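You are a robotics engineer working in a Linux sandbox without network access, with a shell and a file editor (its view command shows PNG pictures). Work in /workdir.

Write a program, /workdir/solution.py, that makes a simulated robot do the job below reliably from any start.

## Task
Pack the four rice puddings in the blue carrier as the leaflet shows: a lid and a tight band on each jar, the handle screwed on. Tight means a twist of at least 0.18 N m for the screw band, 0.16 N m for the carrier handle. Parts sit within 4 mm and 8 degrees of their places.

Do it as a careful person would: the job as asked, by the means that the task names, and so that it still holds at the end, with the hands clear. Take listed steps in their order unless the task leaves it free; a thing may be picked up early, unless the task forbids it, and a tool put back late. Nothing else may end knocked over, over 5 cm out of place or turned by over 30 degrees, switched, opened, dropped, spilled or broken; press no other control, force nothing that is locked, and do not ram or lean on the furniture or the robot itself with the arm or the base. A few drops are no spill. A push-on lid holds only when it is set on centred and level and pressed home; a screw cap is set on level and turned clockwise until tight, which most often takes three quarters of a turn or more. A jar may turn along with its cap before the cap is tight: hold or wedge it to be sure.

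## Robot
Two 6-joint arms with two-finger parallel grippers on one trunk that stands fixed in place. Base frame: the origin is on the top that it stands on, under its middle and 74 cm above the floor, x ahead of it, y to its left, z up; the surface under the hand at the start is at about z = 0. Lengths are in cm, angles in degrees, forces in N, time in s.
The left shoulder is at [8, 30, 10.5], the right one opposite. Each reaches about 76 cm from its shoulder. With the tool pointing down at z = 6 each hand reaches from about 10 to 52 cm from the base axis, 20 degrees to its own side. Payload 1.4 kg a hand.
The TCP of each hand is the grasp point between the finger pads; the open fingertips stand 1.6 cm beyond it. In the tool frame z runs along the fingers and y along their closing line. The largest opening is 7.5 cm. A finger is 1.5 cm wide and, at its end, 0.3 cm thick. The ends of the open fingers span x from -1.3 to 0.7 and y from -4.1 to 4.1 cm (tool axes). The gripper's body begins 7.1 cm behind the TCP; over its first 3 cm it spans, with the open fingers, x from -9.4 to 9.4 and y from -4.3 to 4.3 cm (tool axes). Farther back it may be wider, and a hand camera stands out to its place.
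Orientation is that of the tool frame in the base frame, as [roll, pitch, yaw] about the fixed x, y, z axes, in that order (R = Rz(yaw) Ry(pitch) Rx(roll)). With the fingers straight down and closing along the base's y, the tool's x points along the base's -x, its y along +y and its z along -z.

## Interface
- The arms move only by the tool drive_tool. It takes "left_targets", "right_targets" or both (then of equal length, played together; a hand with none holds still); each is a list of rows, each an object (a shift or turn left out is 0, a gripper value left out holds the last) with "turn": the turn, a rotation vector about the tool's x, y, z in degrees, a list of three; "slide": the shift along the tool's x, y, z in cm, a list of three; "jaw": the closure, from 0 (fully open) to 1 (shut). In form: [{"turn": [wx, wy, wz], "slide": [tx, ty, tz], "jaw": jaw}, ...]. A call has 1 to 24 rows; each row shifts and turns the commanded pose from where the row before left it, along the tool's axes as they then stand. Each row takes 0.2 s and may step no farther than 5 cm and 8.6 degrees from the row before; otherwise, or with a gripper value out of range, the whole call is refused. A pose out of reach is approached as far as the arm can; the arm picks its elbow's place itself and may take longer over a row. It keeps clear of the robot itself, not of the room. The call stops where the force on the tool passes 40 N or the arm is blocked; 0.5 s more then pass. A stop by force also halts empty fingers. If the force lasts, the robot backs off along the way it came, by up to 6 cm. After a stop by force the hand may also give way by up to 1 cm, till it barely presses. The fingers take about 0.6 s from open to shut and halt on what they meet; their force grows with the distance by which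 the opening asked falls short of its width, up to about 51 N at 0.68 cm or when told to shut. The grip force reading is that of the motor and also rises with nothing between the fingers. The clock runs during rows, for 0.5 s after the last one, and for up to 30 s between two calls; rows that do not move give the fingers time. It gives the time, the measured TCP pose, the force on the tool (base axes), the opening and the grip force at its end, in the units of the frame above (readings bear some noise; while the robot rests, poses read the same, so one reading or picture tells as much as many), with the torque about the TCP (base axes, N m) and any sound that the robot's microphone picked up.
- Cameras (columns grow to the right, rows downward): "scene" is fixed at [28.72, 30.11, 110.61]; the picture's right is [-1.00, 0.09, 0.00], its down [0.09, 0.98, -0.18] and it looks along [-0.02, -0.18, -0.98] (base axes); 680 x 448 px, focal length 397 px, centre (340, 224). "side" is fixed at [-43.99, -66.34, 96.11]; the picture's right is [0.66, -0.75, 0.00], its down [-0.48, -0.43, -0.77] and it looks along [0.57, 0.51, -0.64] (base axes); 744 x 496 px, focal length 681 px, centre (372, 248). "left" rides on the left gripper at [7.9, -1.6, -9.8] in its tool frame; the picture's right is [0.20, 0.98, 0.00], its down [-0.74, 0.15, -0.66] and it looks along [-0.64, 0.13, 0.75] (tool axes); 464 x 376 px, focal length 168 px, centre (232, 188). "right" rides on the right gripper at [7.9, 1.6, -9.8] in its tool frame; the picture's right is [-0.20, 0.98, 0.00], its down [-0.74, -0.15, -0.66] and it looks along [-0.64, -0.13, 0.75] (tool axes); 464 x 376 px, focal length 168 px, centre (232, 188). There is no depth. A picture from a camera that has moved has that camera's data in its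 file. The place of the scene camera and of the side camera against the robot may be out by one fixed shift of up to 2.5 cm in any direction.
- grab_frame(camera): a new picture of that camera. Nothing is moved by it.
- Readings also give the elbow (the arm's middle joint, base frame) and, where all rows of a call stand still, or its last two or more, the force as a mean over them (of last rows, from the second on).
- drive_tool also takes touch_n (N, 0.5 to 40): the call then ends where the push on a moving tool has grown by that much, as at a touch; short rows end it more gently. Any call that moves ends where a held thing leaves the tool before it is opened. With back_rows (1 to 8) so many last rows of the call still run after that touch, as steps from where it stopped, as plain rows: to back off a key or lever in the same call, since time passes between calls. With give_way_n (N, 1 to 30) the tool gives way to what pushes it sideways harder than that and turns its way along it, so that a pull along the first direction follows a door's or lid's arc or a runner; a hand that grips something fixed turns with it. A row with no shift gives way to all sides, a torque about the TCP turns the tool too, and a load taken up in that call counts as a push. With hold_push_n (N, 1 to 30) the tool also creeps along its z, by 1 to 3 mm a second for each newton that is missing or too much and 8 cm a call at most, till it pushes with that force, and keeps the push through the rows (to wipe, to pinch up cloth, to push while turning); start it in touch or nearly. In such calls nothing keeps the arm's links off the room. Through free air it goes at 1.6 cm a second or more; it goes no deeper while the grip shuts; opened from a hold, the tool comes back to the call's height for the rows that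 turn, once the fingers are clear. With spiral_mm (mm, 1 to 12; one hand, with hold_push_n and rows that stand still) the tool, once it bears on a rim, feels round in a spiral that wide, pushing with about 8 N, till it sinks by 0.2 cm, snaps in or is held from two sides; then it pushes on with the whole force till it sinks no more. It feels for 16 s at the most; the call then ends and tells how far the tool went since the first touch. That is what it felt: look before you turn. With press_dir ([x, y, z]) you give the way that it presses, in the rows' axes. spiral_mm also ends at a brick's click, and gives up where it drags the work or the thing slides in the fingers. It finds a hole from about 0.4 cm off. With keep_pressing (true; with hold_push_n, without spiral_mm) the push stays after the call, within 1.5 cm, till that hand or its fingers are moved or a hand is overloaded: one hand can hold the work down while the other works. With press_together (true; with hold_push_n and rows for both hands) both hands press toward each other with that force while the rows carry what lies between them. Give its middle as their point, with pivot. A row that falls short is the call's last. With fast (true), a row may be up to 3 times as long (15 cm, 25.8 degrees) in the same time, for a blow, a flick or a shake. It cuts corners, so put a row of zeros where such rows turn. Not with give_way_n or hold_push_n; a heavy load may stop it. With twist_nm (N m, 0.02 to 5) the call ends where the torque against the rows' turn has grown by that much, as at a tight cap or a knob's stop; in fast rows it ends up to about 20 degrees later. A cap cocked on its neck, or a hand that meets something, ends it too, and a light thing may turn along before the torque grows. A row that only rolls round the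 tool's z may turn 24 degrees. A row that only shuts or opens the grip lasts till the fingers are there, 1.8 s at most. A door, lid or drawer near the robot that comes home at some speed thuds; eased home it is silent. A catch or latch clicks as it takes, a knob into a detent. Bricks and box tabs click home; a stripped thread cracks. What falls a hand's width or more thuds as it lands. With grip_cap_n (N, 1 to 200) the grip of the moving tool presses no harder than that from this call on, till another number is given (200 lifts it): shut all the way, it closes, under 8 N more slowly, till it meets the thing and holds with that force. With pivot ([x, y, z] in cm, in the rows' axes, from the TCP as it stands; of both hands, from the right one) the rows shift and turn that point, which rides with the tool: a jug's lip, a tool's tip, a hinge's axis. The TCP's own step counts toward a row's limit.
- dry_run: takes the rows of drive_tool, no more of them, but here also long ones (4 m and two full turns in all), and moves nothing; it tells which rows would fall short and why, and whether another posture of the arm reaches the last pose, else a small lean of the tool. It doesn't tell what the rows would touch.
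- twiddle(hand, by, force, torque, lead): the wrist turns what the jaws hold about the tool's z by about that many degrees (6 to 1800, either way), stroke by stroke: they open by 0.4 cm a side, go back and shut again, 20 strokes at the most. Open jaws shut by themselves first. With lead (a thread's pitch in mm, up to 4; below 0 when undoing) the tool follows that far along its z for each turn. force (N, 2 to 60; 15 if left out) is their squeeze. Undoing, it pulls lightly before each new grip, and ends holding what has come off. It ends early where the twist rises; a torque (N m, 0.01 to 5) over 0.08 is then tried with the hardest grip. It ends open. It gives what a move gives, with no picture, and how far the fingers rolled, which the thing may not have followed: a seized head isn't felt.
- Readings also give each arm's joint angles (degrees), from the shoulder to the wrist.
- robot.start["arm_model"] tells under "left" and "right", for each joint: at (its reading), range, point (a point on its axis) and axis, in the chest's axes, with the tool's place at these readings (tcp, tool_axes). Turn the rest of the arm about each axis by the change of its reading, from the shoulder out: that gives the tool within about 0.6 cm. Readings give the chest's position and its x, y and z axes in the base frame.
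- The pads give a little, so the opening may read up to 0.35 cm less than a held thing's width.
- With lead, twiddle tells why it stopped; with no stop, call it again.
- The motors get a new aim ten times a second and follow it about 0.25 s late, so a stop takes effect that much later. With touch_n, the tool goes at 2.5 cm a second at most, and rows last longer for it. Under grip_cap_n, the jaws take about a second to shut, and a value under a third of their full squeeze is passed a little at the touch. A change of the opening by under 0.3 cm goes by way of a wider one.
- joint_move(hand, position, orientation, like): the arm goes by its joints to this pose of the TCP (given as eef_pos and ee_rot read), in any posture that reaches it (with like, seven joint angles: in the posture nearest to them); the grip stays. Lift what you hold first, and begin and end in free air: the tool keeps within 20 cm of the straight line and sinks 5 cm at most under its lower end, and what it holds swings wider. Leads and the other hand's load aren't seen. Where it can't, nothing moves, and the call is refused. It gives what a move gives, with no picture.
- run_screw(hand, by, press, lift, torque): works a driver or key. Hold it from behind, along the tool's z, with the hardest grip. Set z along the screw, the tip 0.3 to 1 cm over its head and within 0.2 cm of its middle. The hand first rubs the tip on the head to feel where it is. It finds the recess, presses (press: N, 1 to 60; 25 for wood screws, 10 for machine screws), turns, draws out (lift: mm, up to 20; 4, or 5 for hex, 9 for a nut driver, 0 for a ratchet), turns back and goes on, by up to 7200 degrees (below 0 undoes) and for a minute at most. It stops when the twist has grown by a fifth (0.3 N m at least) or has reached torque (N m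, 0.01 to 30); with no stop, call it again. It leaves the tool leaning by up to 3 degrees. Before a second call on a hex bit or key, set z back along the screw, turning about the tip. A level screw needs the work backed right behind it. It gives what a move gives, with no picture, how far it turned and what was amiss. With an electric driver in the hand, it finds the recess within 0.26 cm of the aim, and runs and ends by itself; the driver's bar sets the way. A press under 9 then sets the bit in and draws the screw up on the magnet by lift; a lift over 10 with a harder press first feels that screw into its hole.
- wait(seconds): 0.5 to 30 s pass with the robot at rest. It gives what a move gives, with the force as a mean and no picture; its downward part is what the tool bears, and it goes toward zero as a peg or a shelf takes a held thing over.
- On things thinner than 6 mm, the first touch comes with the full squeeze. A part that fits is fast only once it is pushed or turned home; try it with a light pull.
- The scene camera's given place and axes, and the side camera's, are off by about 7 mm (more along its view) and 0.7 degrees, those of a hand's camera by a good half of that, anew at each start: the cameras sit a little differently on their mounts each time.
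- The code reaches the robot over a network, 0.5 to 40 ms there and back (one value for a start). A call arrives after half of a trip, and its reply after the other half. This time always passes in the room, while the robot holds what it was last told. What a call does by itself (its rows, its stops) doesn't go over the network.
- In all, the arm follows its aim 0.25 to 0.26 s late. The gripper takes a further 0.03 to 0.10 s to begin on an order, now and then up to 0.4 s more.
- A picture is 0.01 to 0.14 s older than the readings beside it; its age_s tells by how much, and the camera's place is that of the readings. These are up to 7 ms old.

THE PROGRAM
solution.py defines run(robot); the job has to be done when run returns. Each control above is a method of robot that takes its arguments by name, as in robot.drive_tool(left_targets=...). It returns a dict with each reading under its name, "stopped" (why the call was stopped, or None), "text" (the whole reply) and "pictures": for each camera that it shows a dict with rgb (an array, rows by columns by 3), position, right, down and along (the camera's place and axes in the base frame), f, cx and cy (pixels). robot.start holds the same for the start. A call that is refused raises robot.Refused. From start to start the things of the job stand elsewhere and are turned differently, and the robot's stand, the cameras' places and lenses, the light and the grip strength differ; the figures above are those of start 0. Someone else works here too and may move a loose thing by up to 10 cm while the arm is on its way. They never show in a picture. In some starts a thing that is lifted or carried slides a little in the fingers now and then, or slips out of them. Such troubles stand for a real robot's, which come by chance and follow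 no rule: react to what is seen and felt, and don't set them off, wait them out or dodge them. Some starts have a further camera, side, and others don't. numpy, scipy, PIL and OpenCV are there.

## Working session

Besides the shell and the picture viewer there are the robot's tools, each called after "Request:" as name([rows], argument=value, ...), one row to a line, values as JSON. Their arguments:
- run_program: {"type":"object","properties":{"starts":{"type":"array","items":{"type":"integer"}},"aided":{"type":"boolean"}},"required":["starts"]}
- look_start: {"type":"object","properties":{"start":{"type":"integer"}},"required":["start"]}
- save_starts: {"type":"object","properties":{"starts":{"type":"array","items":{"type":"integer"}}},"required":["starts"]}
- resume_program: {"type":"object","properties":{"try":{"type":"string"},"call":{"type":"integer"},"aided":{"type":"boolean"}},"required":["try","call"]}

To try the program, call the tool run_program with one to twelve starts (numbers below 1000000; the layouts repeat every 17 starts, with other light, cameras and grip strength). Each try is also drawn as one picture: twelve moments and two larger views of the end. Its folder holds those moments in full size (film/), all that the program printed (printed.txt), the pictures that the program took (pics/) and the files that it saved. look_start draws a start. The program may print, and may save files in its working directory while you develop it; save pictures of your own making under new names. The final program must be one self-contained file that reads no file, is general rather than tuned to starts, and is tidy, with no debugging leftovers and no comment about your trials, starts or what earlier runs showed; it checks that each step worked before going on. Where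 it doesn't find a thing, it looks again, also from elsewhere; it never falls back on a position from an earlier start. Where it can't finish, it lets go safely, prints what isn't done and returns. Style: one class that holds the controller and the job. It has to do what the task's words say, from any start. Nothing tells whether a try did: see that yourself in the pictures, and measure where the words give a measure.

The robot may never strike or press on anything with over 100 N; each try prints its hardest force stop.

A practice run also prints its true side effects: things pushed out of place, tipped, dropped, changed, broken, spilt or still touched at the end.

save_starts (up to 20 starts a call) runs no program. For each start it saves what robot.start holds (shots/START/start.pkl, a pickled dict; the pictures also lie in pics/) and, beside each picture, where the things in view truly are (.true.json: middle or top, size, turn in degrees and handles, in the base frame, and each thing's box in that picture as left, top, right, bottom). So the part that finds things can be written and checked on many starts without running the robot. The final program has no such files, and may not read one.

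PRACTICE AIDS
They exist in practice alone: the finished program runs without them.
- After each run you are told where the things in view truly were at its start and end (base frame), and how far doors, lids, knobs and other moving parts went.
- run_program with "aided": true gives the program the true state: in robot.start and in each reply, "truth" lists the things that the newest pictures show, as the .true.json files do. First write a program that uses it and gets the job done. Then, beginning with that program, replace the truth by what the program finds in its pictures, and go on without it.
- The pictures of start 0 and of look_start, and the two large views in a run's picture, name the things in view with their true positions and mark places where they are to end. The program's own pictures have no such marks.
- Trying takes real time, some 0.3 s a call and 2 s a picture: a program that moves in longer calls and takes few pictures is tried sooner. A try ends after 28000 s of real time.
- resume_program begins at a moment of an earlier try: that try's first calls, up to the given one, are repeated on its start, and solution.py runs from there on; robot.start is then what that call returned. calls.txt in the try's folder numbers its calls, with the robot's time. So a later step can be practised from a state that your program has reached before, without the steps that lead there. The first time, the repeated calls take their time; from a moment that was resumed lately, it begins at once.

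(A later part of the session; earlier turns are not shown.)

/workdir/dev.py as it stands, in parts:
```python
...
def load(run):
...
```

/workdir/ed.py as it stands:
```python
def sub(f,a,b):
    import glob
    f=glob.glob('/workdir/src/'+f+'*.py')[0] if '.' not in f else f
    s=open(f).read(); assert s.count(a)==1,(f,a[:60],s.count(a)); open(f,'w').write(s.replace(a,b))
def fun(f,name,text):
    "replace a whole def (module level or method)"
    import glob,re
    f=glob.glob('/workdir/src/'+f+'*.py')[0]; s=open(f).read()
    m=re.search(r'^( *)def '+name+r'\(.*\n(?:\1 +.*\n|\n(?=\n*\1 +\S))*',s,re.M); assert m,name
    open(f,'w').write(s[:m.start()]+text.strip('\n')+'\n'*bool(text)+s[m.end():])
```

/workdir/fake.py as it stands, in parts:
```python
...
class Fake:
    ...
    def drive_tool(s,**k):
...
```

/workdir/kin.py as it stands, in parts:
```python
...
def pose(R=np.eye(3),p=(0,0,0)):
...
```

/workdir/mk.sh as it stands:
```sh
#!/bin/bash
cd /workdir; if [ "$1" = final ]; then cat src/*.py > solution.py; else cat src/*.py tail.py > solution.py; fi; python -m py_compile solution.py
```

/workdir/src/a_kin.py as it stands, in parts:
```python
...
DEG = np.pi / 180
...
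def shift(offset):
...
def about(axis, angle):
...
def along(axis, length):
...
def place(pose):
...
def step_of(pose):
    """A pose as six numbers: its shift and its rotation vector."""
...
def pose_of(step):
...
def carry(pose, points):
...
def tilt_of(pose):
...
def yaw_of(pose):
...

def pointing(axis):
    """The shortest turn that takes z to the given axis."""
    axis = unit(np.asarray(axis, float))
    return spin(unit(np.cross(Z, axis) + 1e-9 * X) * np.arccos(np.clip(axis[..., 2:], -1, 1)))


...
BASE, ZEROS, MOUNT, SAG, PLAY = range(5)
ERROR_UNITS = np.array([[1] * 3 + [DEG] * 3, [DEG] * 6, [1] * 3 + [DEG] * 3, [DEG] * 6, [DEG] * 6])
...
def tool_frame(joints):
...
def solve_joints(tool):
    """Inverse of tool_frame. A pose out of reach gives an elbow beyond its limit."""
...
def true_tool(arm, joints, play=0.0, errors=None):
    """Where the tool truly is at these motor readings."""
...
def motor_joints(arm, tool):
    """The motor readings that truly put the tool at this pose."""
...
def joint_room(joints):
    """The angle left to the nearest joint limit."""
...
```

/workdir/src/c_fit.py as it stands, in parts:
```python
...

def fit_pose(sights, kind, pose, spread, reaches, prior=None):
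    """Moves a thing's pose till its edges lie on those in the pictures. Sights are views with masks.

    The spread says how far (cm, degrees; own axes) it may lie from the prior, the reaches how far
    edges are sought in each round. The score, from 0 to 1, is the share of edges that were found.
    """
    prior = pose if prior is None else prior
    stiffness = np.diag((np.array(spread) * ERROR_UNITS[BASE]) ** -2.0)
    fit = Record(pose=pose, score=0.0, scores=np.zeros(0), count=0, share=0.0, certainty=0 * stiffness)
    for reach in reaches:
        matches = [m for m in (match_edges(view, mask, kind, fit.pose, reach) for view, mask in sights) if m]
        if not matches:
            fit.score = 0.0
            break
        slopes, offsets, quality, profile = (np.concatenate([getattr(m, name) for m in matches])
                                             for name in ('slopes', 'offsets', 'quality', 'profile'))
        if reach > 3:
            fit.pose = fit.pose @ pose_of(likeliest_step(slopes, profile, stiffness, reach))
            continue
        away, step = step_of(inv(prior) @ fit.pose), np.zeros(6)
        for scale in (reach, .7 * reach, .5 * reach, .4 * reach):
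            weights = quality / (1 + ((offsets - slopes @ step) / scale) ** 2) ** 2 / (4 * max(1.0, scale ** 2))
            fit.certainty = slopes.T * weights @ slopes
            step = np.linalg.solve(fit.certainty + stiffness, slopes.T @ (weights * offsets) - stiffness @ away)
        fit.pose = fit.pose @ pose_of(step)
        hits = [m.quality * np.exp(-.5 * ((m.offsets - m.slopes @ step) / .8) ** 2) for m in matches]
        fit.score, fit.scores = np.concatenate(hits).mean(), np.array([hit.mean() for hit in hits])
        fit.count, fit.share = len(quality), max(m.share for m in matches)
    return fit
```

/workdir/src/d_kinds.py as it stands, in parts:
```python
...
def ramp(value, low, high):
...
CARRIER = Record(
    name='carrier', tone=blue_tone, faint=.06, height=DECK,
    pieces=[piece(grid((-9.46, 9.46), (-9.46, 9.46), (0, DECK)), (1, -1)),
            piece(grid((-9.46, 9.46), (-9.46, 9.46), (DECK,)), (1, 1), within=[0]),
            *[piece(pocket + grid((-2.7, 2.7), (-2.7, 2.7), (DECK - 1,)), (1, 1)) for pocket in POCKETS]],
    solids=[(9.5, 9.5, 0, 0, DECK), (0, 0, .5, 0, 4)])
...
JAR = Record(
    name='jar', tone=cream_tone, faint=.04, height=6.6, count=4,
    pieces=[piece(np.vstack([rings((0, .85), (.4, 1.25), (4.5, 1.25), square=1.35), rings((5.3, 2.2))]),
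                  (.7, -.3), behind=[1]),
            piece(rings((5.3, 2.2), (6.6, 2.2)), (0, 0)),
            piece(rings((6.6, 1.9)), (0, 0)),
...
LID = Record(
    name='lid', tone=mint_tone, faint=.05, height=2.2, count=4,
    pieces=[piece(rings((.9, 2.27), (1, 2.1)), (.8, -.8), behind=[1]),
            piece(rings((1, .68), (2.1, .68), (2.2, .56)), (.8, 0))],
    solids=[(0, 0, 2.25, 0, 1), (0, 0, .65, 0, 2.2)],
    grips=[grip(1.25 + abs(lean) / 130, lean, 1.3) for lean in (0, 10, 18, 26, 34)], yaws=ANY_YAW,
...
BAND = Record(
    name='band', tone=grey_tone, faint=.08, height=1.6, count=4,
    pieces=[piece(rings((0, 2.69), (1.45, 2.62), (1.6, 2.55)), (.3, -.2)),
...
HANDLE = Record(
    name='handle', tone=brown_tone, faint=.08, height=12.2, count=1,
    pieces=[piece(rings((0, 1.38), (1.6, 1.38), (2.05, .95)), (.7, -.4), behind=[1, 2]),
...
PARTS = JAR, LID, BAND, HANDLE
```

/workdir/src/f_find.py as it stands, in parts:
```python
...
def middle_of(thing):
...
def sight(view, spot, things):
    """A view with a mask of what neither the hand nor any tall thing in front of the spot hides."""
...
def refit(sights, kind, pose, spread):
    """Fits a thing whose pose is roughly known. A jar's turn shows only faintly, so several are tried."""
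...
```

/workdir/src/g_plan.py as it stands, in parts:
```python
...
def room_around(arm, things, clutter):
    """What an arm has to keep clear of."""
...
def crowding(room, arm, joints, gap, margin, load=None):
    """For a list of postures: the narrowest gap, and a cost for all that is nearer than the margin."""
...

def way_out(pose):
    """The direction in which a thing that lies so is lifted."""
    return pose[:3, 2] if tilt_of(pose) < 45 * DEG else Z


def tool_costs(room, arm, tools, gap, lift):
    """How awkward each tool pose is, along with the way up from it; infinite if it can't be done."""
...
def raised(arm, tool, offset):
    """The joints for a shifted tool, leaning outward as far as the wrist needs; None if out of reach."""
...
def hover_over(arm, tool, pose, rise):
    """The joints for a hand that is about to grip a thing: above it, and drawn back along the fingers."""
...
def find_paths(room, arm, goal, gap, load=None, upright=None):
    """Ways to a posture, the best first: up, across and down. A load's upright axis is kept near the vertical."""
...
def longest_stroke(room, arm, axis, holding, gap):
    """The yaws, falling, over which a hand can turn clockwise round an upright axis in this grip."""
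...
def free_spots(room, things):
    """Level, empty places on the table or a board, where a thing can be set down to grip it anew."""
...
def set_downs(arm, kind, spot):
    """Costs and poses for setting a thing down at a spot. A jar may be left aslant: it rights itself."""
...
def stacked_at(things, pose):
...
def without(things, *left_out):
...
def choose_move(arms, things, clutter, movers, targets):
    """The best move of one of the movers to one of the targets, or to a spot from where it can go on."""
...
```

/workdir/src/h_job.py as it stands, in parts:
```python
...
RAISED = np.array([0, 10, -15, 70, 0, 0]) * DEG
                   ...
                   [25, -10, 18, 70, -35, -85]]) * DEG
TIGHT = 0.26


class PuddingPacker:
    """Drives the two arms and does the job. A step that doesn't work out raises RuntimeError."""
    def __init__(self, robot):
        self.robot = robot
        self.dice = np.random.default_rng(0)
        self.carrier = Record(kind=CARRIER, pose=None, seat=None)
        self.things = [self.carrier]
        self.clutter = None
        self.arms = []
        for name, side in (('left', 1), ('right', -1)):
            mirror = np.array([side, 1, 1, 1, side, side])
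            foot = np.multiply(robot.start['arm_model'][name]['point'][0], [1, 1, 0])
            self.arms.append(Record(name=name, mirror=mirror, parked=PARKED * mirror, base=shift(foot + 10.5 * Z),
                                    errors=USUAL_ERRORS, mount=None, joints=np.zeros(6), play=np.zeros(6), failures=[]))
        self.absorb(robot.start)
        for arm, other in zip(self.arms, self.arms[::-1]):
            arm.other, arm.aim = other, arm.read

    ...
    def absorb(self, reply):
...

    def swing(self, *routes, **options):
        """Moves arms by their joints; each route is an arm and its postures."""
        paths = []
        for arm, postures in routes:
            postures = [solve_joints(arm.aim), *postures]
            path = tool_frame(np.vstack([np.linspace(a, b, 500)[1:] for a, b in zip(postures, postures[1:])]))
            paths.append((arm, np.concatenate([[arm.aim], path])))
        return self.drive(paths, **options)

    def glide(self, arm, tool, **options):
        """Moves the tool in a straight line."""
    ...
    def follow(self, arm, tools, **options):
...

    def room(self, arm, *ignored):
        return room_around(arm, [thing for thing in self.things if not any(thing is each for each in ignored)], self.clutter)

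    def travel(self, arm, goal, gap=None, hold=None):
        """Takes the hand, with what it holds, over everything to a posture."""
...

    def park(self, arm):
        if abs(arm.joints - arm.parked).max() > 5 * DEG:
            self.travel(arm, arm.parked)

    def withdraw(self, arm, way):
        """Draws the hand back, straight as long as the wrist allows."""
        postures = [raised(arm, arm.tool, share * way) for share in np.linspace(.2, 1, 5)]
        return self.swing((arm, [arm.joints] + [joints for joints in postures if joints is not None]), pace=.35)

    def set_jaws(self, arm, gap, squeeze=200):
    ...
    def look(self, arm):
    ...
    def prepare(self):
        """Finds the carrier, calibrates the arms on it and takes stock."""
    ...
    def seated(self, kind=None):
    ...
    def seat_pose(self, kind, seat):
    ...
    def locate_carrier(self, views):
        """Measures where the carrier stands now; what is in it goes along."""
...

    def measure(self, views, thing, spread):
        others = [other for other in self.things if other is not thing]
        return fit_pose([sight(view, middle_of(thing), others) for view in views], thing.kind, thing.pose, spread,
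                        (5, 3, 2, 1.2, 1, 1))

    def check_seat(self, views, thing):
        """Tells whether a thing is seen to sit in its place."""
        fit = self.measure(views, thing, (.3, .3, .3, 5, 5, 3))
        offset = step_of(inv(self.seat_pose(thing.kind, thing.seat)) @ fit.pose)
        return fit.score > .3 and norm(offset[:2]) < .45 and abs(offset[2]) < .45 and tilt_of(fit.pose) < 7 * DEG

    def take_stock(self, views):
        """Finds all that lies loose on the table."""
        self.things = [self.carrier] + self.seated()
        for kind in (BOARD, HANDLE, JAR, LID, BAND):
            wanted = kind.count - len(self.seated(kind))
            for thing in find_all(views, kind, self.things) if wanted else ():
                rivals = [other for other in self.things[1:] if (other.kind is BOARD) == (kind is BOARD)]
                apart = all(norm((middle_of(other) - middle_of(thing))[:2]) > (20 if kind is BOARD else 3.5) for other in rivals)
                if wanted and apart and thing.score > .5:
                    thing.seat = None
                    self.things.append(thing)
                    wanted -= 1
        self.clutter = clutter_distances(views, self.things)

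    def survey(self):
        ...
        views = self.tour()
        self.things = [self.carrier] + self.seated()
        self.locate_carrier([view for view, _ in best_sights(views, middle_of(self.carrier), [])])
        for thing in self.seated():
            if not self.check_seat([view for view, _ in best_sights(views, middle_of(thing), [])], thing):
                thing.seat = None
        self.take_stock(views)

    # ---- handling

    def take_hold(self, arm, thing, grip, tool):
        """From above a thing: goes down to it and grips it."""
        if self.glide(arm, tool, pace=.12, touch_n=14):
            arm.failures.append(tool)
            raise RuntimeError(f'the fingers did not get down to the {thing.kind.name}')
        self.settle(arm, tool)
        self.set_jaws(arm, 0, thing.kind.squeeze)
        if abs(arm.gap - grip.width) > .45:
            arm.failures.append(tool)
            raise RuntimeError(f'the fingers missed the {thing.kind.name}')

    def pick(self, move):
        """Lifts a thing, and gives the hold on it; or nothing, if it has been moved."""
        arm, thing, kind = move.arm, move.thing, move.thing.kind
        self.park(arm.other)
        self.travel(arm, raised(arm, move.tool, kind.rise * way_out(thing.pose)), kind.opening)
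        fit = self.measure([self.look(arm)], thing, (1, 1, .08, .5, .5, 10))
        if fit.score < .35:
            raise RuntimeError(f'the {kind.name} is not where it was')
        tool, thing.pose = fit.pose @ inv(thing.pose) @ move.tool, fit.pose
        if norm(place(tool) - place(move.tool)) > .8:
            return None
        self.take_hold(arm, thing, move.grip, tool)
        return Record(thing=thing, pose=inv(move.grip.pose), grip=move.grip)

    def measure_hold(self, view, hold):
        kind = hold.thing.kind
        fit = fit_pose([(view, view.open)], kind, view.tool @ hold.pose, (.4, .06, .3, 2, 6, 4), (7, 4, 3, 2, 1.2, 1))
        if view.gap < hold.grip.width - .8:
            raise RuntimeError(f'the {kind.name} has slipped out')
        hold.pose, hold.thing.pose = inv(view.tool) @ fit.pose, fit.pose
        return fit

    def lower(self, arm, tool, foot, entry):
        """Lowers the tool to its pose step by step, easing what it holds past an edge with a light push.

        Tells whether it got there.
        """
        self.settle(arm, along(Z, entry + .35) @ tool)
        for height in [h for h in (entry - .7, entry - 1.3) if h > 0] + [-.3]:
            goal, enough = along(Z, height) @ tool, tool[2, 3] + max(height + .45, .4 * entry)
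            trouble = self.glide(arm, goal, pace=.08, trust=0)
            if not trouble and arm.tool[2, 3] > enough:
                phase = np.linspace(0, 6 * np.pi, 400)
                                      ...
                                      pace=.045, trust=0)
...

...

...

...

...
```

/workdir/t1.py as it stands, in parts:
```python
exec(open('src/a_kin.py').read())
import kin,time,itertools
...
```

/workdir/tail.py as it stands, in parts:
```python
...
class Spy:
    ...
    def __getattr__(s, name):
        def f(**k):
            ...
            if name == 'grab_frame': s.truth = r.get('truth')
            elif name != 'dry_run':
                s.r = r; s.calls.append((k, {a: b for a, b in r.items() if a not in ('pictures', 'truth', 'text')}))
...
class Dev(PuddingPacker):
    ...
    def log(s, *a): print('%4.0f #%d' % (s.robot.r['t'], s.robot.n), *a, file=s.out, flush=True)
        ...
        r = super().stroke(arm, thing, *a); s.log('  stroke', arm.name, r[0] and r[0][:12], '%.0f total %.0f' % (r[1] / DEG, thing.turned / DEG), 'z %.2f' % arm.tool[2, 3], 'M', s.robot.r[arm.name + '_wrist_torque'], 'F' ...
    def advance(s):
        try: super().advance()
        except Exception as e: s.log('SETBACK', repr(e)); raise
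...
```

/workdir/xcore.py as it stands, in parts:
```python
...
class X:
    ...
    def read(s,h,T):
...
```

```bash
cd /workdir && python - <<'E'
import pickle
d=pickle.load(open('runs/012_start9/dry.pkl','rb'))
print(type(d),len(d))
seen=set()
for x in d:
    t=[y for y in (x.values() if isinstance(x,dict) else x) if isinstance(y,str) and len(y)>10]
    for s in t:
        import re
        k=re.sub(r'[\d.\-]+','N',s)
        if k not in seen: seen.add(k); print(repr(s[:500]))
E
cat exp6.py
```

```text
<class 'list'> 500
'every row is in reach'
"right hand would fall short: row 6 (row 6: the arm would meet the robot's body; short by 0.6 cm and 4.0 degrees; no clear posture reaches the last pose from here; it does with the tool turned by [-8.0, 12.0, 3.0] degrees about the base axes)"
"right hand would fall short: row 3, 4, 5, 6 (row 3: the arm would meet the robot's body; short by 0.4 cm and 1.0 degrees; no clear posture reaches the last pose from here)"
"right hand would fall short: row 4, 5, 6 (row 4: the arm would meet the robot's body; short by 1.2 cm and 4.0 degrees; no clear posture reaches the last pose from here; it does with the tool turned by [-18.0, 20.0, 13.0] degrees about the base axes)"
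"right hand would fall short: row 4, 5, 6 (row 4: the arm would meet the robot's body; short by 4.0 cm and 14.0 degrees; no clear posture reaches the last pose from here)"
"right hand would fall short: row 5, 6 (row 5: the arm would meet the robot's body; short by 4.6 cm and 7.0 degrees; no clear posture reaches the last pose from here)"
"right hand would fall short: row 5, 6 (row 5: the arm would meet the robot's body; short by 2.5 cm and 6.0 degrees; no clear posture reaches the last pose from here; it does with the tool turned by [-28.0, -8.0, 7.0] degrees about the base axes)"
"right hand would fall short: row 6 (row 6: the arm would meet the robot's body; short by 2.3 cm and 17.0 degrees; no clear posture reaches the last pose from here)"
"right hand would fall short: row 3, 4, 5, 6 (row 3: the arm would meet the robot's body; short by 1.1 cm and 2.0 degrees; no clear posture reaches the last pose from here; it does with the tool turned by [-8.0, 26.0, -13.0] degrees about the base axes)"
"right hand would fall short: row 6 (row 6: the arm would meet the robot's body; short by 0.4 cm and 1.0 degrees; another posture of the arm reaches the last pose)"

def run(robot):
    j=Dev(robot); a=j.arms[1]; b=j.arms[0]; R=j.robot
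    j.swing(*[(arm, [np.r_[arm.joints[0], RAISED[1:]]]) for arm in j.arms]); j.swing((b,[b.parked]))
    for q in ([30,33,-35,50,0,0],[30,0,10,55,0,0]):
        q=np.array(q)*DEG; T=tool_frame(q); j.swing((a,[q]),trust=0); j.log(place(T))
        def z(): return '%.2f'%(a.read[2,3]-T[2,3])
        def still(n):
            o=[z()]
            for i in range(n): j.absorb(R.drive_tool(right_targets=[{'slide':[0,0,0]}])); o.append(z())
            return ' '.join(o)
        def wait(n):
            o=[z()]
            for i in range(n): j.absorb(R.wait(seconds=.5)); o.append(z())
            return ' '.join(o)
        def to(h,pace=.1,**k): j.drive([(a,a.aim@pose_of(np.linspace(0,step_of(inv(a.aim)@along(Z,h)@T),100)))],pace=pace,trust=0,**k)
        j.log('still',still(8)); j.log('wait',wait(4))
        for h in (.1,.2,.3,.4,.5,.6,.5,.4,.3,.2,.1,0,-.1,-.2): to(h); j.log(h,still(2))
        for pace in (.5,.12,.04):
            for h in (3,0): to(h,pace); j.log('pace',pace,h,still(4))
        to(3,.3); to(0,.12,touch_n=14); j.log('touch',still(3))
        for g in (5,7,3): j.set_jaws(a,g,30); j.log('jaw',still(3))
    Q=[]
    rng=np.random.default_rng(1); j.swing((a,[np.array([30,-20,20,70,0,0])*DEG]),trust=0)
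    n=0
    while n<500:
        q=rng.uniform([10,-70,20,30,-50,-110],[50,25,80,85,50,110])*DEG; T=tool_frame(q)
        if not 1<T[2,3]+10.5<14 or not 6<norm(T[:2,3])<19 or T[2,2]>-.5: continue
        n+=1; P=np.concatenate([[a.aim],tool_frame(np.linspace(solve_joints(a.aim),q,7)[1:])])
        r=R.dry_run(right_targets=[{'slide':s[:3].tolist(),'turn':(s[3:]/DEG).tolist()} for s in step_of(inv(P[:-1])@P[1:])]); Q.append((q,r['text']))
    pickle.dump(Q,open('dry.pkl','wb')); print(list(r))
```

```bash
cd /workdir && cp -r src src_ctx3 && cat > e1.py <<'E'
from ed import *
import re
# spreads in table axes
sub('c_',"def fit_pose(sights, kind, pose, spread, reaches, prior=None):","def fit_pose(sights, kind, pose, spread, reaches, prior=None, axes=np.eye(4)):")
sub('c_',"(cm, degrees; own axes) it may lie from the prior, the reaches how far\n    edges","(cm, degrees) it may lie from the prior along the axes, the reaches how\n    far edges")
sub('c_',"    stiffness = np.diag((np.array(spread) * ERROR_UNITS[BASE]) ** -2.0)\n","    scaled = np.kron(np.eye(2), axes[:3, :3].T @ prior[:3, :3]) / (spread * ERROR_UNITS[BASE])[:, None]\n    stiffness = scaled.T @ scaled\n")
fun('a_','pointing','')
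s=open('src/a_kin.py').read(); open('src/a_kin.py','w').write(re.sub(r'\n{4,}','\n\n\n',s))
sub('d_',"name='jar', tone=cream_tone, faint=.04, height=6.6, count=4,","name='jar', tone=cream_tone, faint=.04, height=6.6, count=4, base=CARRIER,")
sub('d_',"name='lid', tone=mint_tone, faint=.05, height=2.2, count=4,","name='lid', tone=mint_tone, faint=.05, height=2.2, count=4, base=JAR,")
sub('d_',"name='band', tone=grey_tone, faint=.08, height=1.6, count=4,","name='band', tone=grey_tone, faint=.08, height=1.6, count=4, base=LID,")
sub('d_',"name='handle', tone=brown_tone, faint=.08, height=12.2, count=1,","name='handle', tone=brown_tone, faint=.08, height=12.2, count=1, base=CARRIER,")
sub('g_',"def way_out(pose):",'''def joint_path(arm, postures, count):
    """Motor poses from an arm's aim through some postures, so many on the way to each."""
    postures = [solve_joints(arm.aim), *postures]
    joints = np.vstack([np.linspace(a, b, count + 1)[1:] for a, b in zip(postures, postures[1:])])
    return np.concatenate([[arm.aim], tool_frame(joints)])


def rows_through(poses):
    return [{'slide': step[:3].tolist(), 'turn': (step[3:] / DEG).tolist()} for step in step_of(inv(poses[:-1]) @ poses[1:])]


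def way_out(pose):''')
sub('h_',"play=np.zeros(6), failures=[]))","play=np.zeros(6),\n                                    hold=None, failures=[]))")
fun('h_','drive','''
    def drive(self, paths, pace=1.0, trust=.55, gap=None, **limits):
        """Leads arms along dense paths of motor poses, and gives the reason if they don't get there.

        The aim is the pose that the standing command would give in free air; trust says how far
        the reading at the end corrects it.
        """
        rows = {}
        for arm, path in paths:
            steps = step_of(inv(path[:-1]) @ path[1:])
            run = np.r_[0, np.cumsum(np.maximum(norm(steps[:, :3], axis=1) / 4.4, norm(steps[:, 3:], axis=1) / (7.8 * DEG)))]
            marks = np.searchsorted(run, np.linspace(0, run[-1], 2 + int(run[-1] / pace))[:-1])
            rows[arm.name + '_targets'] = rows_through(path[np.r_[marks, -1]])
            if gap is not None:
                rows[arm.name + '_targets'][0]['jaw'] = 1 - gap / 7.5
        count, trouble = 1 + max(map(len, rows.values())), None
        rows = {name: own + [{'slide': [0, 0, 0]}] * (count - len(own)) for name, own in rows.items()}
        for first in range(0, count, 24):
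            reply = self.robot.drive_tool(**{name: own[first:first + 24] for name, own in rows.items()}, **limits)
            self.absorb(reply)
            trouble = reply['stopped'] or ('out of reach' if 'out of reach' in reply['text'] else None)
            if trouble:
                break
        for arm, path in paths:
            arm.aim = arm.read if trouble else path[-1] @ pose_of(trust * step_of(inv(path[-1]) @ arm.read))
            if arm.hold and arm.gap < arm.hold.grip.width - .8:
                name, arm.hold = arm.hold.thing.kind.name, None
                raise RuntimeError(f'the {name} has slipped out')
        return trouble
''')
fun('h_','swing','''
    def swing(self, *routes, **options):
        """Moves arms by their joints; each route is an arm and its postures."""
        return self.drive([(arm, joint_path(arm, postures, 500)) for arm, postures in routes], trust=.25, **options)

    def can_swing(self, arm, postures):
        rows = rows_through(joint_path(arm, postures, 24 // len(postures)))
        return 'fall short' not in self.robot.dry_run(**{arm.name + '_targets': rows})['text']
''')
fun('h_','settle','')
fun('h_','room','''
    def room(self, arm, *ignored):
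        return room_around(arm, without(self.things, *ignored), self.clutter)
''')
fun('h_','travel','''
    def travel(self, arm, goal, gap=None, onward=()):
        """Takes the hand, with what it holds, over everything to a posture, from which it must be able to go onward.

        Tells whether there was a way.
        """
        hold = arm.hold
        if goal is None:
            return False
        if hold:
            corners = np.vstack([part.corners[::4] for part in hold.thing.kind.pieces])
            paths = find_paths(self.room(arm, hold.thing), arm, goal, arm.gap, carry(hold.pose, corners),
                               hold.pose[:3, 2] if hold.thing.kind is JAR else None)
        else:
            paths = find_paths(self.room(arm), arm, goal, max(gap or 0, arm.gap))
        path = next((path for path in paths[:6] if self.can_swing(arm, [*path, *onward])), None)
        if path and self.swing((arm, path), gap=gap, pace=.7 if hold else 1):
            raise RuntimeError(f'the {arm.name} hand was stopped on its way')
        return bool(path)
''')
fun('h_','park','''
    def park(self, arm):
        if abs(arm.joints - arm.parked).max() > 5 * DEG and not self.travel(arm, arm.parked):
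            self.swing((arm, [np.r_[arm.joints[0], RAISED[1:]], arm.parked]), pace=.5)
''')
fun('h_','withdraw','''
    def withdraw(self, arm, rise, pose=np.eye(4)):
        """Draws the hand up and back from a thing that lies so."""
        joints = hover_over(arm, arm.tool, pose, rise)
        if joints is not None:
            self.glide(arm, true_tool(arm, joints), pace=.3, trust=.25)
''')
fun('h_','measure','''
    def measure(self, views, thing, spread):
        return refit([sight(view, middle_of(thing), without(self.things, thing)) for view in views], thing.kind, thing.pose, spread)
''')
fun('h_','check_seat','''
    def check_seat(self, views, thing):
        """Tells whether a thing is seen to sit in its place."""
        fit = self.measure(views, thing, (.3, .3, .3, 5, 5, 3))
        offset = place(fit.pose) - place(thing.pose)
        return fit.score > .4 and norm(offset[:2]) < .45 and abs(offset[2]) < .3 + .2 * thing.kind.entry and tilt_of(fit.pose) < 7 * DEG
''')
sub('h_',"thing.score > .5:","thing.score > .56:")
s=open('src/h_job.py').read()
i=s.index("    # ---- handling")
s=s[:i]+'''    # ---- handling

    def take_hold(self, arm, thing, grip, tool):
        """Brings the open fingers round a thing and grips it."""
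        for _ in range(2):
            miss = place(arm.tool) - place(tool)
            if (norm(miss[:2]) > .25 or abs(miss[2]) > .35) and self.glide(arm, tool, pace=.12, touch_n=14):
                break
        if norm(place(arm.tool) - place(tool)) < .8:
            self.set_jaws(arm, 0, thing.kind.squeeze)
        if abs(arm.gap - grip.width) > .45:
            self.set_jaws(arm, thing.kind.opening, thing.kind.squeeze)
            arm.failures.append(tool)
            raise RuntimeError(f'the fingers missed the {thing.kind.name}')

    def pick(self, move):
        """Lifts a thing. The hand stays empty if the move has to be planned anew."""
        arm, thing, kind = move.arm, move.thing, move.thing.kind
        self.park(arm.other)
        if not self.travel(arm, hover_over(arm, move.tool, thing.pose, kind.rise), kind.opening, [motor_joints(arm, move.tool)]):
            arm.failures.append(move.tool)
            return
        fit = self.measure([self.look(arm)], thing, (1, 1, .08, .5, .5, 10))
        if fit.score < .5:
            raise RuntimeError(f'the {kind.name} is not where it was')
        tool, thing.pose = fit.pose @ inv(thing.pose) @ move.tool, fit.pose
        if norm(place(tool) - place(move.tool)) > .8:
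            return
        if not self.can_swing(arm, [motor_joints(arm, tool)]):
            arm.failures.append(tool)
            return
        self.take_hold(arm, thing, move.grip, tool)
        arm.hold = Record(thing=thing, pose=inv(move.grip.pose), grip=move.grip)
        self.withdraw(arm, 3, thing.pose)

    def measure_hold(self, view, hold):
        guess = view.tool @ hold.pose
        fit = fit_pose([(view, view.open)], hold.thing.kind, guess, (.4, .06, .3, 2, 6, 4), (7, 4, 3, 2, 1.2, 1), axes=guess)
        hold.pose, hold.thing.pose = inv(view.tool) @ fit.pose, fit.pose
        return fit

    def lower(self, arm, tool, foot, entry):
        """Lowers the tool to its pose step by step, easing what it holds past an edge with a light push.

        Tells whether it got there.
        """
        for height in (entry + .9, entry + .4):
            self.glide(arm, along(Z, height) @ tool, pace=.1)
        for _ in range(2):
            miss = place(arm.tool) - place(tool)
            if norm(miss[:2]) > .12:
                self.glide(arm, along(Z, min(miss[2], entry + .6)) @ tool, pace=.1)
        for height in [h for h in (entry - .7, entry - 1.3) if h > .3] + [-.45]:
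            goal, enough = along(Z, height) @ tool, tool[2, 3] + max(height + .45, .4 * entry)
            trouble = self.glide(arm, goal, pace=.08, trust=0)
            if not trouble and arm.tool[2, 3] > enough:
                phase = np.linspace(0, 6 * np.pi, 400)
                size = np.minimum(np.minimum(phase, phase[::-1]) / 4, 1)
                stir = shift(foot + .25 * np.c_[size * np.cos(phase), size * np.sin(phase), 0 * size])
                trouble = self.follow(arm, stir @ about(Z, 2 * DEG * size * np.sin(.7 * phase)) @ shift(-foot) @ goal,
                                      pace=.045, trust=0)
            if trouble or arm.tool[2, 3] > enough:
                return False
        return True

    def put(self, arm, seat, target):
        """Carries a thing to a seat or to a spot, sets it down, starts its thread and lets go of it."""
        hold, thing, kind = arm.hold, arm.hold.thing, arm.hold.thing.kind
        entry = .7 if seat is None else kind.entry
        room = self.room(arm, thing, *stacked_at(self.things, target))
        turns = along(Z, kind.travel * (seat is not None)) @ about(Z, kind.yaws)
        costs = tool_costs(room, arm, target @ turns @ inv(hold.pose), kind.opening, 2 * Z)
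        turn = turns[costs.argmin()]
        if np.isinf(costs.min()) or not self.travel(arm, raised(arm, target @ turn @ inv(hold.pose), (entry + 1.5) * Z)):
            raise RuntimeError(f'there is no way to set the {kind.name} down as it is held')
        for _ in range(4):
            view = self.look(arm)
            self.measure_hold(view, hold)
            if seat is not None:
                self.locate_carrier([view])
                if norm(place(self.seat_pose(kind, seat)) - place(target)) > 1.2:
                    return self.put(arm, seat, self.seat_pose(kind, seat))
                target = self.seat_pose(kind, seat)
            tool = target @ turn @ inv(hold.pose)
            if self.lower(arm, tool, place(target), entry):
                break
            self.glide(arm, along(Z, entry + 1.5) @ tool, pace=.2, trust=.25)
        else:
            raise RuntimeError(f'the {kind.name} does not go into its place')
        thing.pose, thing.seat, thing.turned, thing.done, arm.hold = target @ turn, seat, 0.0, not kind.pitch, None
        if seat is None:
            thing.pose = shift(place(target)) @ about(Z, yaw_of(thing.pose))
        elif kind.pitch:
            self.stroke(arm, thing, inv(hold.pose))
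        self.set_jaws(arm, kind.opening, kind.squeeze)
        self.withdraw(arm, kind.rise)

    def set_aside(self, arm):
        """Puts down what the hand holds at the handiest free spot."""
        kind, room = arm.hold.thing.kind, self.room(arm, arm.hold.thing)
        poses = np.array([pose for spot in free_spots(room, self.things) for _, pose in set_downs(arm, kind, spot)])
        costs = tool_costs(room, arm, poses[:, None] @ about(Z, kind.yaws) @ inv(arm.hold.pose), kind.opening, 2 * Z).min(1)
        costs += 10 * tilt_of(poses) + .1 * norm(place(poses) - place(arm.tool), axis=1) + self.dice.random(len(costs))
        self.put(arm, None, poses[costs.argmin()])

    def bring(self, kind):
        """Moves one loose thing to a free seat, or a step nearer to it."""
        movers = [thing for thing in self.things if thing.kind is kind and thing.seat is None]
        targets = {seat: self.seat_pose(kind, seat) for seat in self.open_seats(kind)}
        move = choose_move(self.arms, self.things, self.clutter, movers, targets) if movers else None
        if not move:
            raise RuntimeError(f'no {kind.name} is seen within reach')
        self.pick(move)
        if move.arm.hold:
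            self.put(move.arm, move.seat, move.target)
            if move.seat is not None and not self.check_seat([self.look(move.arm)], move.thing) and not kind.pitch:
                raise RuntimeError(f'the {kind.name} does not sit right')

    def stroke(self, arm, thing, holding):
        """Turns a gripped thing clockwise as far as the arm can. Gives what stopped it, and the angle."""
        kind, axis = thing.kind, shift(place(thing.pose))
        start = yaw_of(arm.tool @ inv(holding))
        turns = np.arange(0, 190, .5) * DEG
        sink = kind.pitch * turns / (2 * np.pi) + .25 * ramp(turns, 0, 10 * DEG)
        tools = axis @ along(Z, -sink) @ about(Z, start - turns) @ holding
        room, joints = self.room(arm, *stacked_at(self.things, axis)), motor_joints(arm, tools[10::10])
        able = (joint_room(joints) > DEG) & (crowding(room, arm, joints, kind.opening, 1)[0] > .1)
        trouble = self.follow(arm, tools[:10 * np.r_[able, False].argmin() + 1], pace=.8, trust=0, twist_nm=TIGHT)
        turned = (start - yaw_of(arm.tool @ inv(holding)) + 1) % (2 * np.pi) - 1
        thing.turned += turned
        height = max(kind.travel - kind.pitch * thing.turned / (2 * np.pi), 0)
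        thing.pose = self.seat_pose(kind, thing.seat) @ along(Z, height)
        return trouble, turned

    def screw(self, thing):
        """Turns a seated thing, stroke by stroke, till the twist stops it twice at the same angle."""
        kind, axis, options = thing.kind, shift(place(thing.pose)), []
        for arm in self.arms:
            room, at_hand = self.room(arm, *stacked_at(self.things, axis)), norm(place(arm.tool) - place(axis)) < 20
            for grip in (grip for grip in kind.grips if grip.lean < 50):
                yaws = longest_stroke(room, arm, axis, grip.pose, kind.opening)
                options += [(min(len(yaws), 32) - 3 * grip.cost + 3 * at_hand, arm, grip, yaws[0])] if len(yaws) > 4 else []
        for _, arm, grip, start in sorted(options, key=lambda option: -option[0]):
            self.park(arm.other)
            if self.travel(arm, hover_over(arm, axis @ about(Z, start) @ grip.pose, axis, kind.rise), kind.opening):
                break
        else:
            raise RuntimeError(f'there is no room to turn the {kind.name}')
        self.locate_carrier([self.look(arm)])
        stops, most = 0, thing.turned + 2 * np.pi * (1 + 2 * kind.travel / kind.pitch)
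        while True:
            self.take_hold(arm, thing, grip, shift(place(thing.pose)) @ about(Z, start) @ grip.pose)
            trouble, turned = self.stroke(arm, thing, grip.pose)
            stops = 0 if not trouble else stops + 1 if turned < 20 * DEG else 1
            self.set_jaws(arm, kind.opening, kind.squeeze)
            if stops == 2 or thing.turned > most:
                break
            self.follow(arm, shift(place(thing.pose)) @ about(Z, np.linspace(start - turned, start, 400)) @ grip.pose, trust=.4)
        self.withdraw(arm, kind.rise)
        view = self.look(arm)
        self.locate_carrier([view])
        thing.done = stops == 2
        if not (self.check_seat([view], thing) and thing.done):
            raise RuntimeError(f'the {kind.name} does not sit right')

    # ---- the whole job

    def open_seats(self, kind):
        """The seats that are ready for a thing of this kind and have no finished one."""
        ready = range(kind.count) if kind.base is CARRIER else [thing.seat for thing in self.seated(kind.base)]
        return set(ready) - {thing.seat for thing in self.seated(kind) if thing.done}

    def advance(self, kind):
        loose = [thing for thing in self.seated(kind) if not thing.done]
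        if loose:
            self.screw(loose[0])
        else:
            self.bring(kind)

    def clear_hands(self):
        for arm in self.arms:
            if arm.hold:
                self.set_aside(arm)
            if abs(arm.joints - arm.parked).max() > 5 * DEG:
                self.withdraw(arm, 4)
                self.park(arm)

    def run(self):
        setbacks, unsure = {kind.name: 0 for kind in PARTS}, True
        while due := [kind for kind in PARTS if self.open_seats(kind) and setbacks[kind.name] < MOST_SETBACKS]:
            try:
                if self.clutter is None:
                    self.prepare()
                elif unsure:
                    self.clear_hands()
                    self.survey()
                else:
                    self.advance(due[0])
                unsure = False
            except RuntimeError as setback:
                print(f'Looking again: {setback}.')
                setbacks[due[0].name] += 1
                unsure = True
        self.clear_hands()
        for kind in PARTS:
            count = sum(thing.done for thing in self.seated(kind))
            if count < kind.count:
                print(f'Not done: {kind.count - count} of {kind.count} {kind.name}s.')


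def run(robot):
    PuddingPacker(robot).run()
'''
s=s.replace("TIGHT = 0.26\n","TIGHT = 0.26\nMOST_SETBACKS = 3\n")
open('src/h_job.py','w').write(re.sub(r'\n\n\n(    def)',r'\n\n\1',s))
sub('tail.py',"""    def advance(s):
        try: super().advance()""","""    def can_swing(s, arm, p):
        r = super().can_swing(arm, p)
        if not r: s.log('   dry', s.robot.dry[:150])
        return r
    def check_seat(s, views, thing):
        r = super().check_seat(views, thing)
        if not r: s.log('  NOT SEATED', thing.kind.name, thing.seat)
        return r
    def advance(s, kind):
        try: super().advance(kind)""")
sub('tail.py',"            elif name != 'dry_run':","            elif name == 'dry_run': s.dry = r['text']\n            else:")
E
python e1.py && ./mk.sh && python --version && cat t5.py && time python t5.py runs/009_start{0,1,2,3,4,5,6,7,8,9,10,11} 2>&1 | cut -c1-260
```

```text
Python 3.13.15
from dev import *
for run in sys.argv[1:]:
    run=run.replace('runs/',''); A,V,T,C=loadcal(run); t0=time.time(); things=[]; print(run[9:],end=' ')
    for kind,n in((BOARD,2),(HANDLE,1),(JAR,4),(LID,4),(BAND,4)):
        F=find_all(V,kind,things); things+=F[:n]; tr=[t for t in T if t['k']==kind.name]
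        d=[min(norm(middle_of(f)-t['c']) for t in tr) for f in F]; g=[f.score for f,e in zip(F,d) if e<.8]; b=[f.score for f,e in zip(F,d) if e>=.8]
        print('|',kind.name,'' if len(g)==n and max(d[:n])<.8 else 'BAD %d %s'%(len(g),np.array(d[:n])),'%.2f/%.2f e%.1f t%.0f'%(min(g+[1]),max(b+[0]),max(d[:n]),max(abs(tilt_of(f.pose)/DEG-min(tr,key=lambda t:norm(middle_of(f)-t['c']))['tilt']) for f in F[:n])),end=' ')
    print('%.0fs'%(time.time()-t0)); pickle.dump([(t.kind.name,t.pose) for t in things],open(f'runs/{run}/things.pkl','wb'))
0 | board  0.69/0.18 e0.5 t0 | handle  0.65/0.37 e0.5 t1 | jar  0.67/0.52 e0.3 t0 | lid  0.78/0.31 e0.4 t1 | band  0.76/0.35 e0.4 t0 14s
1 | board  0.77/0.16 e0.5 t0 | handle  0.88/0.29 e0.1 t0 | jar  0.66/0.45 e0.1 t2 | lid  0.79/0.31 e0.3 t3 | band  0.76/0.43 e0.3 t1 15s
2 | board  0.81/0.21 e0.6 t0 | handle  0.83/0.35 e0.4 t0 | jar  0.61/0.49 e0.4 t0 | lid  0.78/0.31 e0.5 t0 | band  0.75/0.37 e0.6 t2 14s
3 | board  0.68/0.29 e0.6 t0 | handle BAD 2 [0.15] 0.71/0.56 e0.2 t1 | jar  0.72/0.44 e0.1 t0 | lid  0.76/0.34 e0.3 t0 | band  0.76/0.30 e0.4 t0 14s
4 | board  0.80/0.18 e0.6 t0 | handle  0.83/0.33 e0.1 t0 | jar  0.64/0.44 e0.1 t0 | lid  0.84/0.24 e0.3 t2 | band  0.73/0.31 e0.2 t0 13s
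5 | board  0.78/0.28 e0.6 t0 | handle  0.89/0.34 e0.1 t0 | jar  0.63/0.49 e0.1 t1 | lid  0.76/0.31 e0.4 t0 | band  0.77/0.41 e0.2 t0 13s
6 | board  0.76/0.20 e0.5 t0 | handle  0.82/0.30 e0.1 t0 | jar  0.67/0.46 e0.3 t1 | lid  0.80/0.29 e0.2 t1 | band  0.78/0.41 e0.2 t1 15s
7 | board  0.77/0.21 e0.6 t0 | handle  0.85/0.43 e0.1 t0 | jar  0.71/0.56 e0.5 t0 | lid  0.80/0.37 e0.2 t3 | band  0.76/0.31 e0.1 t1 15s
8 | board  0.79/0.19 e0.6 t0 | handle  0.70/0.40 e0.2 t0 | jar  0.66/0.55 e0.2 t0 | lid  0.85/0.24 e0.2 t3 | band  0.76/0.30 e0.1 t1 17s
9 | board  0.65/0.27 e0.6 t0 | handle  0.82/0.42 e0.1 t0 | jar  0.68/0.49 e0.1 t0 | lid  0.77/0.26 e0.1 t0 | band  0.77/0.37 e0.2 t0 15s
10 | board  0.75/0.25 e0.6 t0 | handle  0.79/0.50 e0.2 t0 | jar  0.65/0.54 e0.4 t0 | lid  0.76/0.34 e0.2 t1 | band  0.79/0.37 e0.2 t0 17s
11 | board  0.73/0.18 e0.5 t0 | handle  0.72/0.44 e0.3 t0 | jar  0.66/0.46 e0.2 t1 | lid  0.74/0.30 e0.2 t0 | band  0.77/0.41 e0.1 t0 16s
real	3m2.396s
user	2m57.450s
sys	0m1.062s
```

```bash
cd /workdir
./mk.sh
```

```text
(no output)
```

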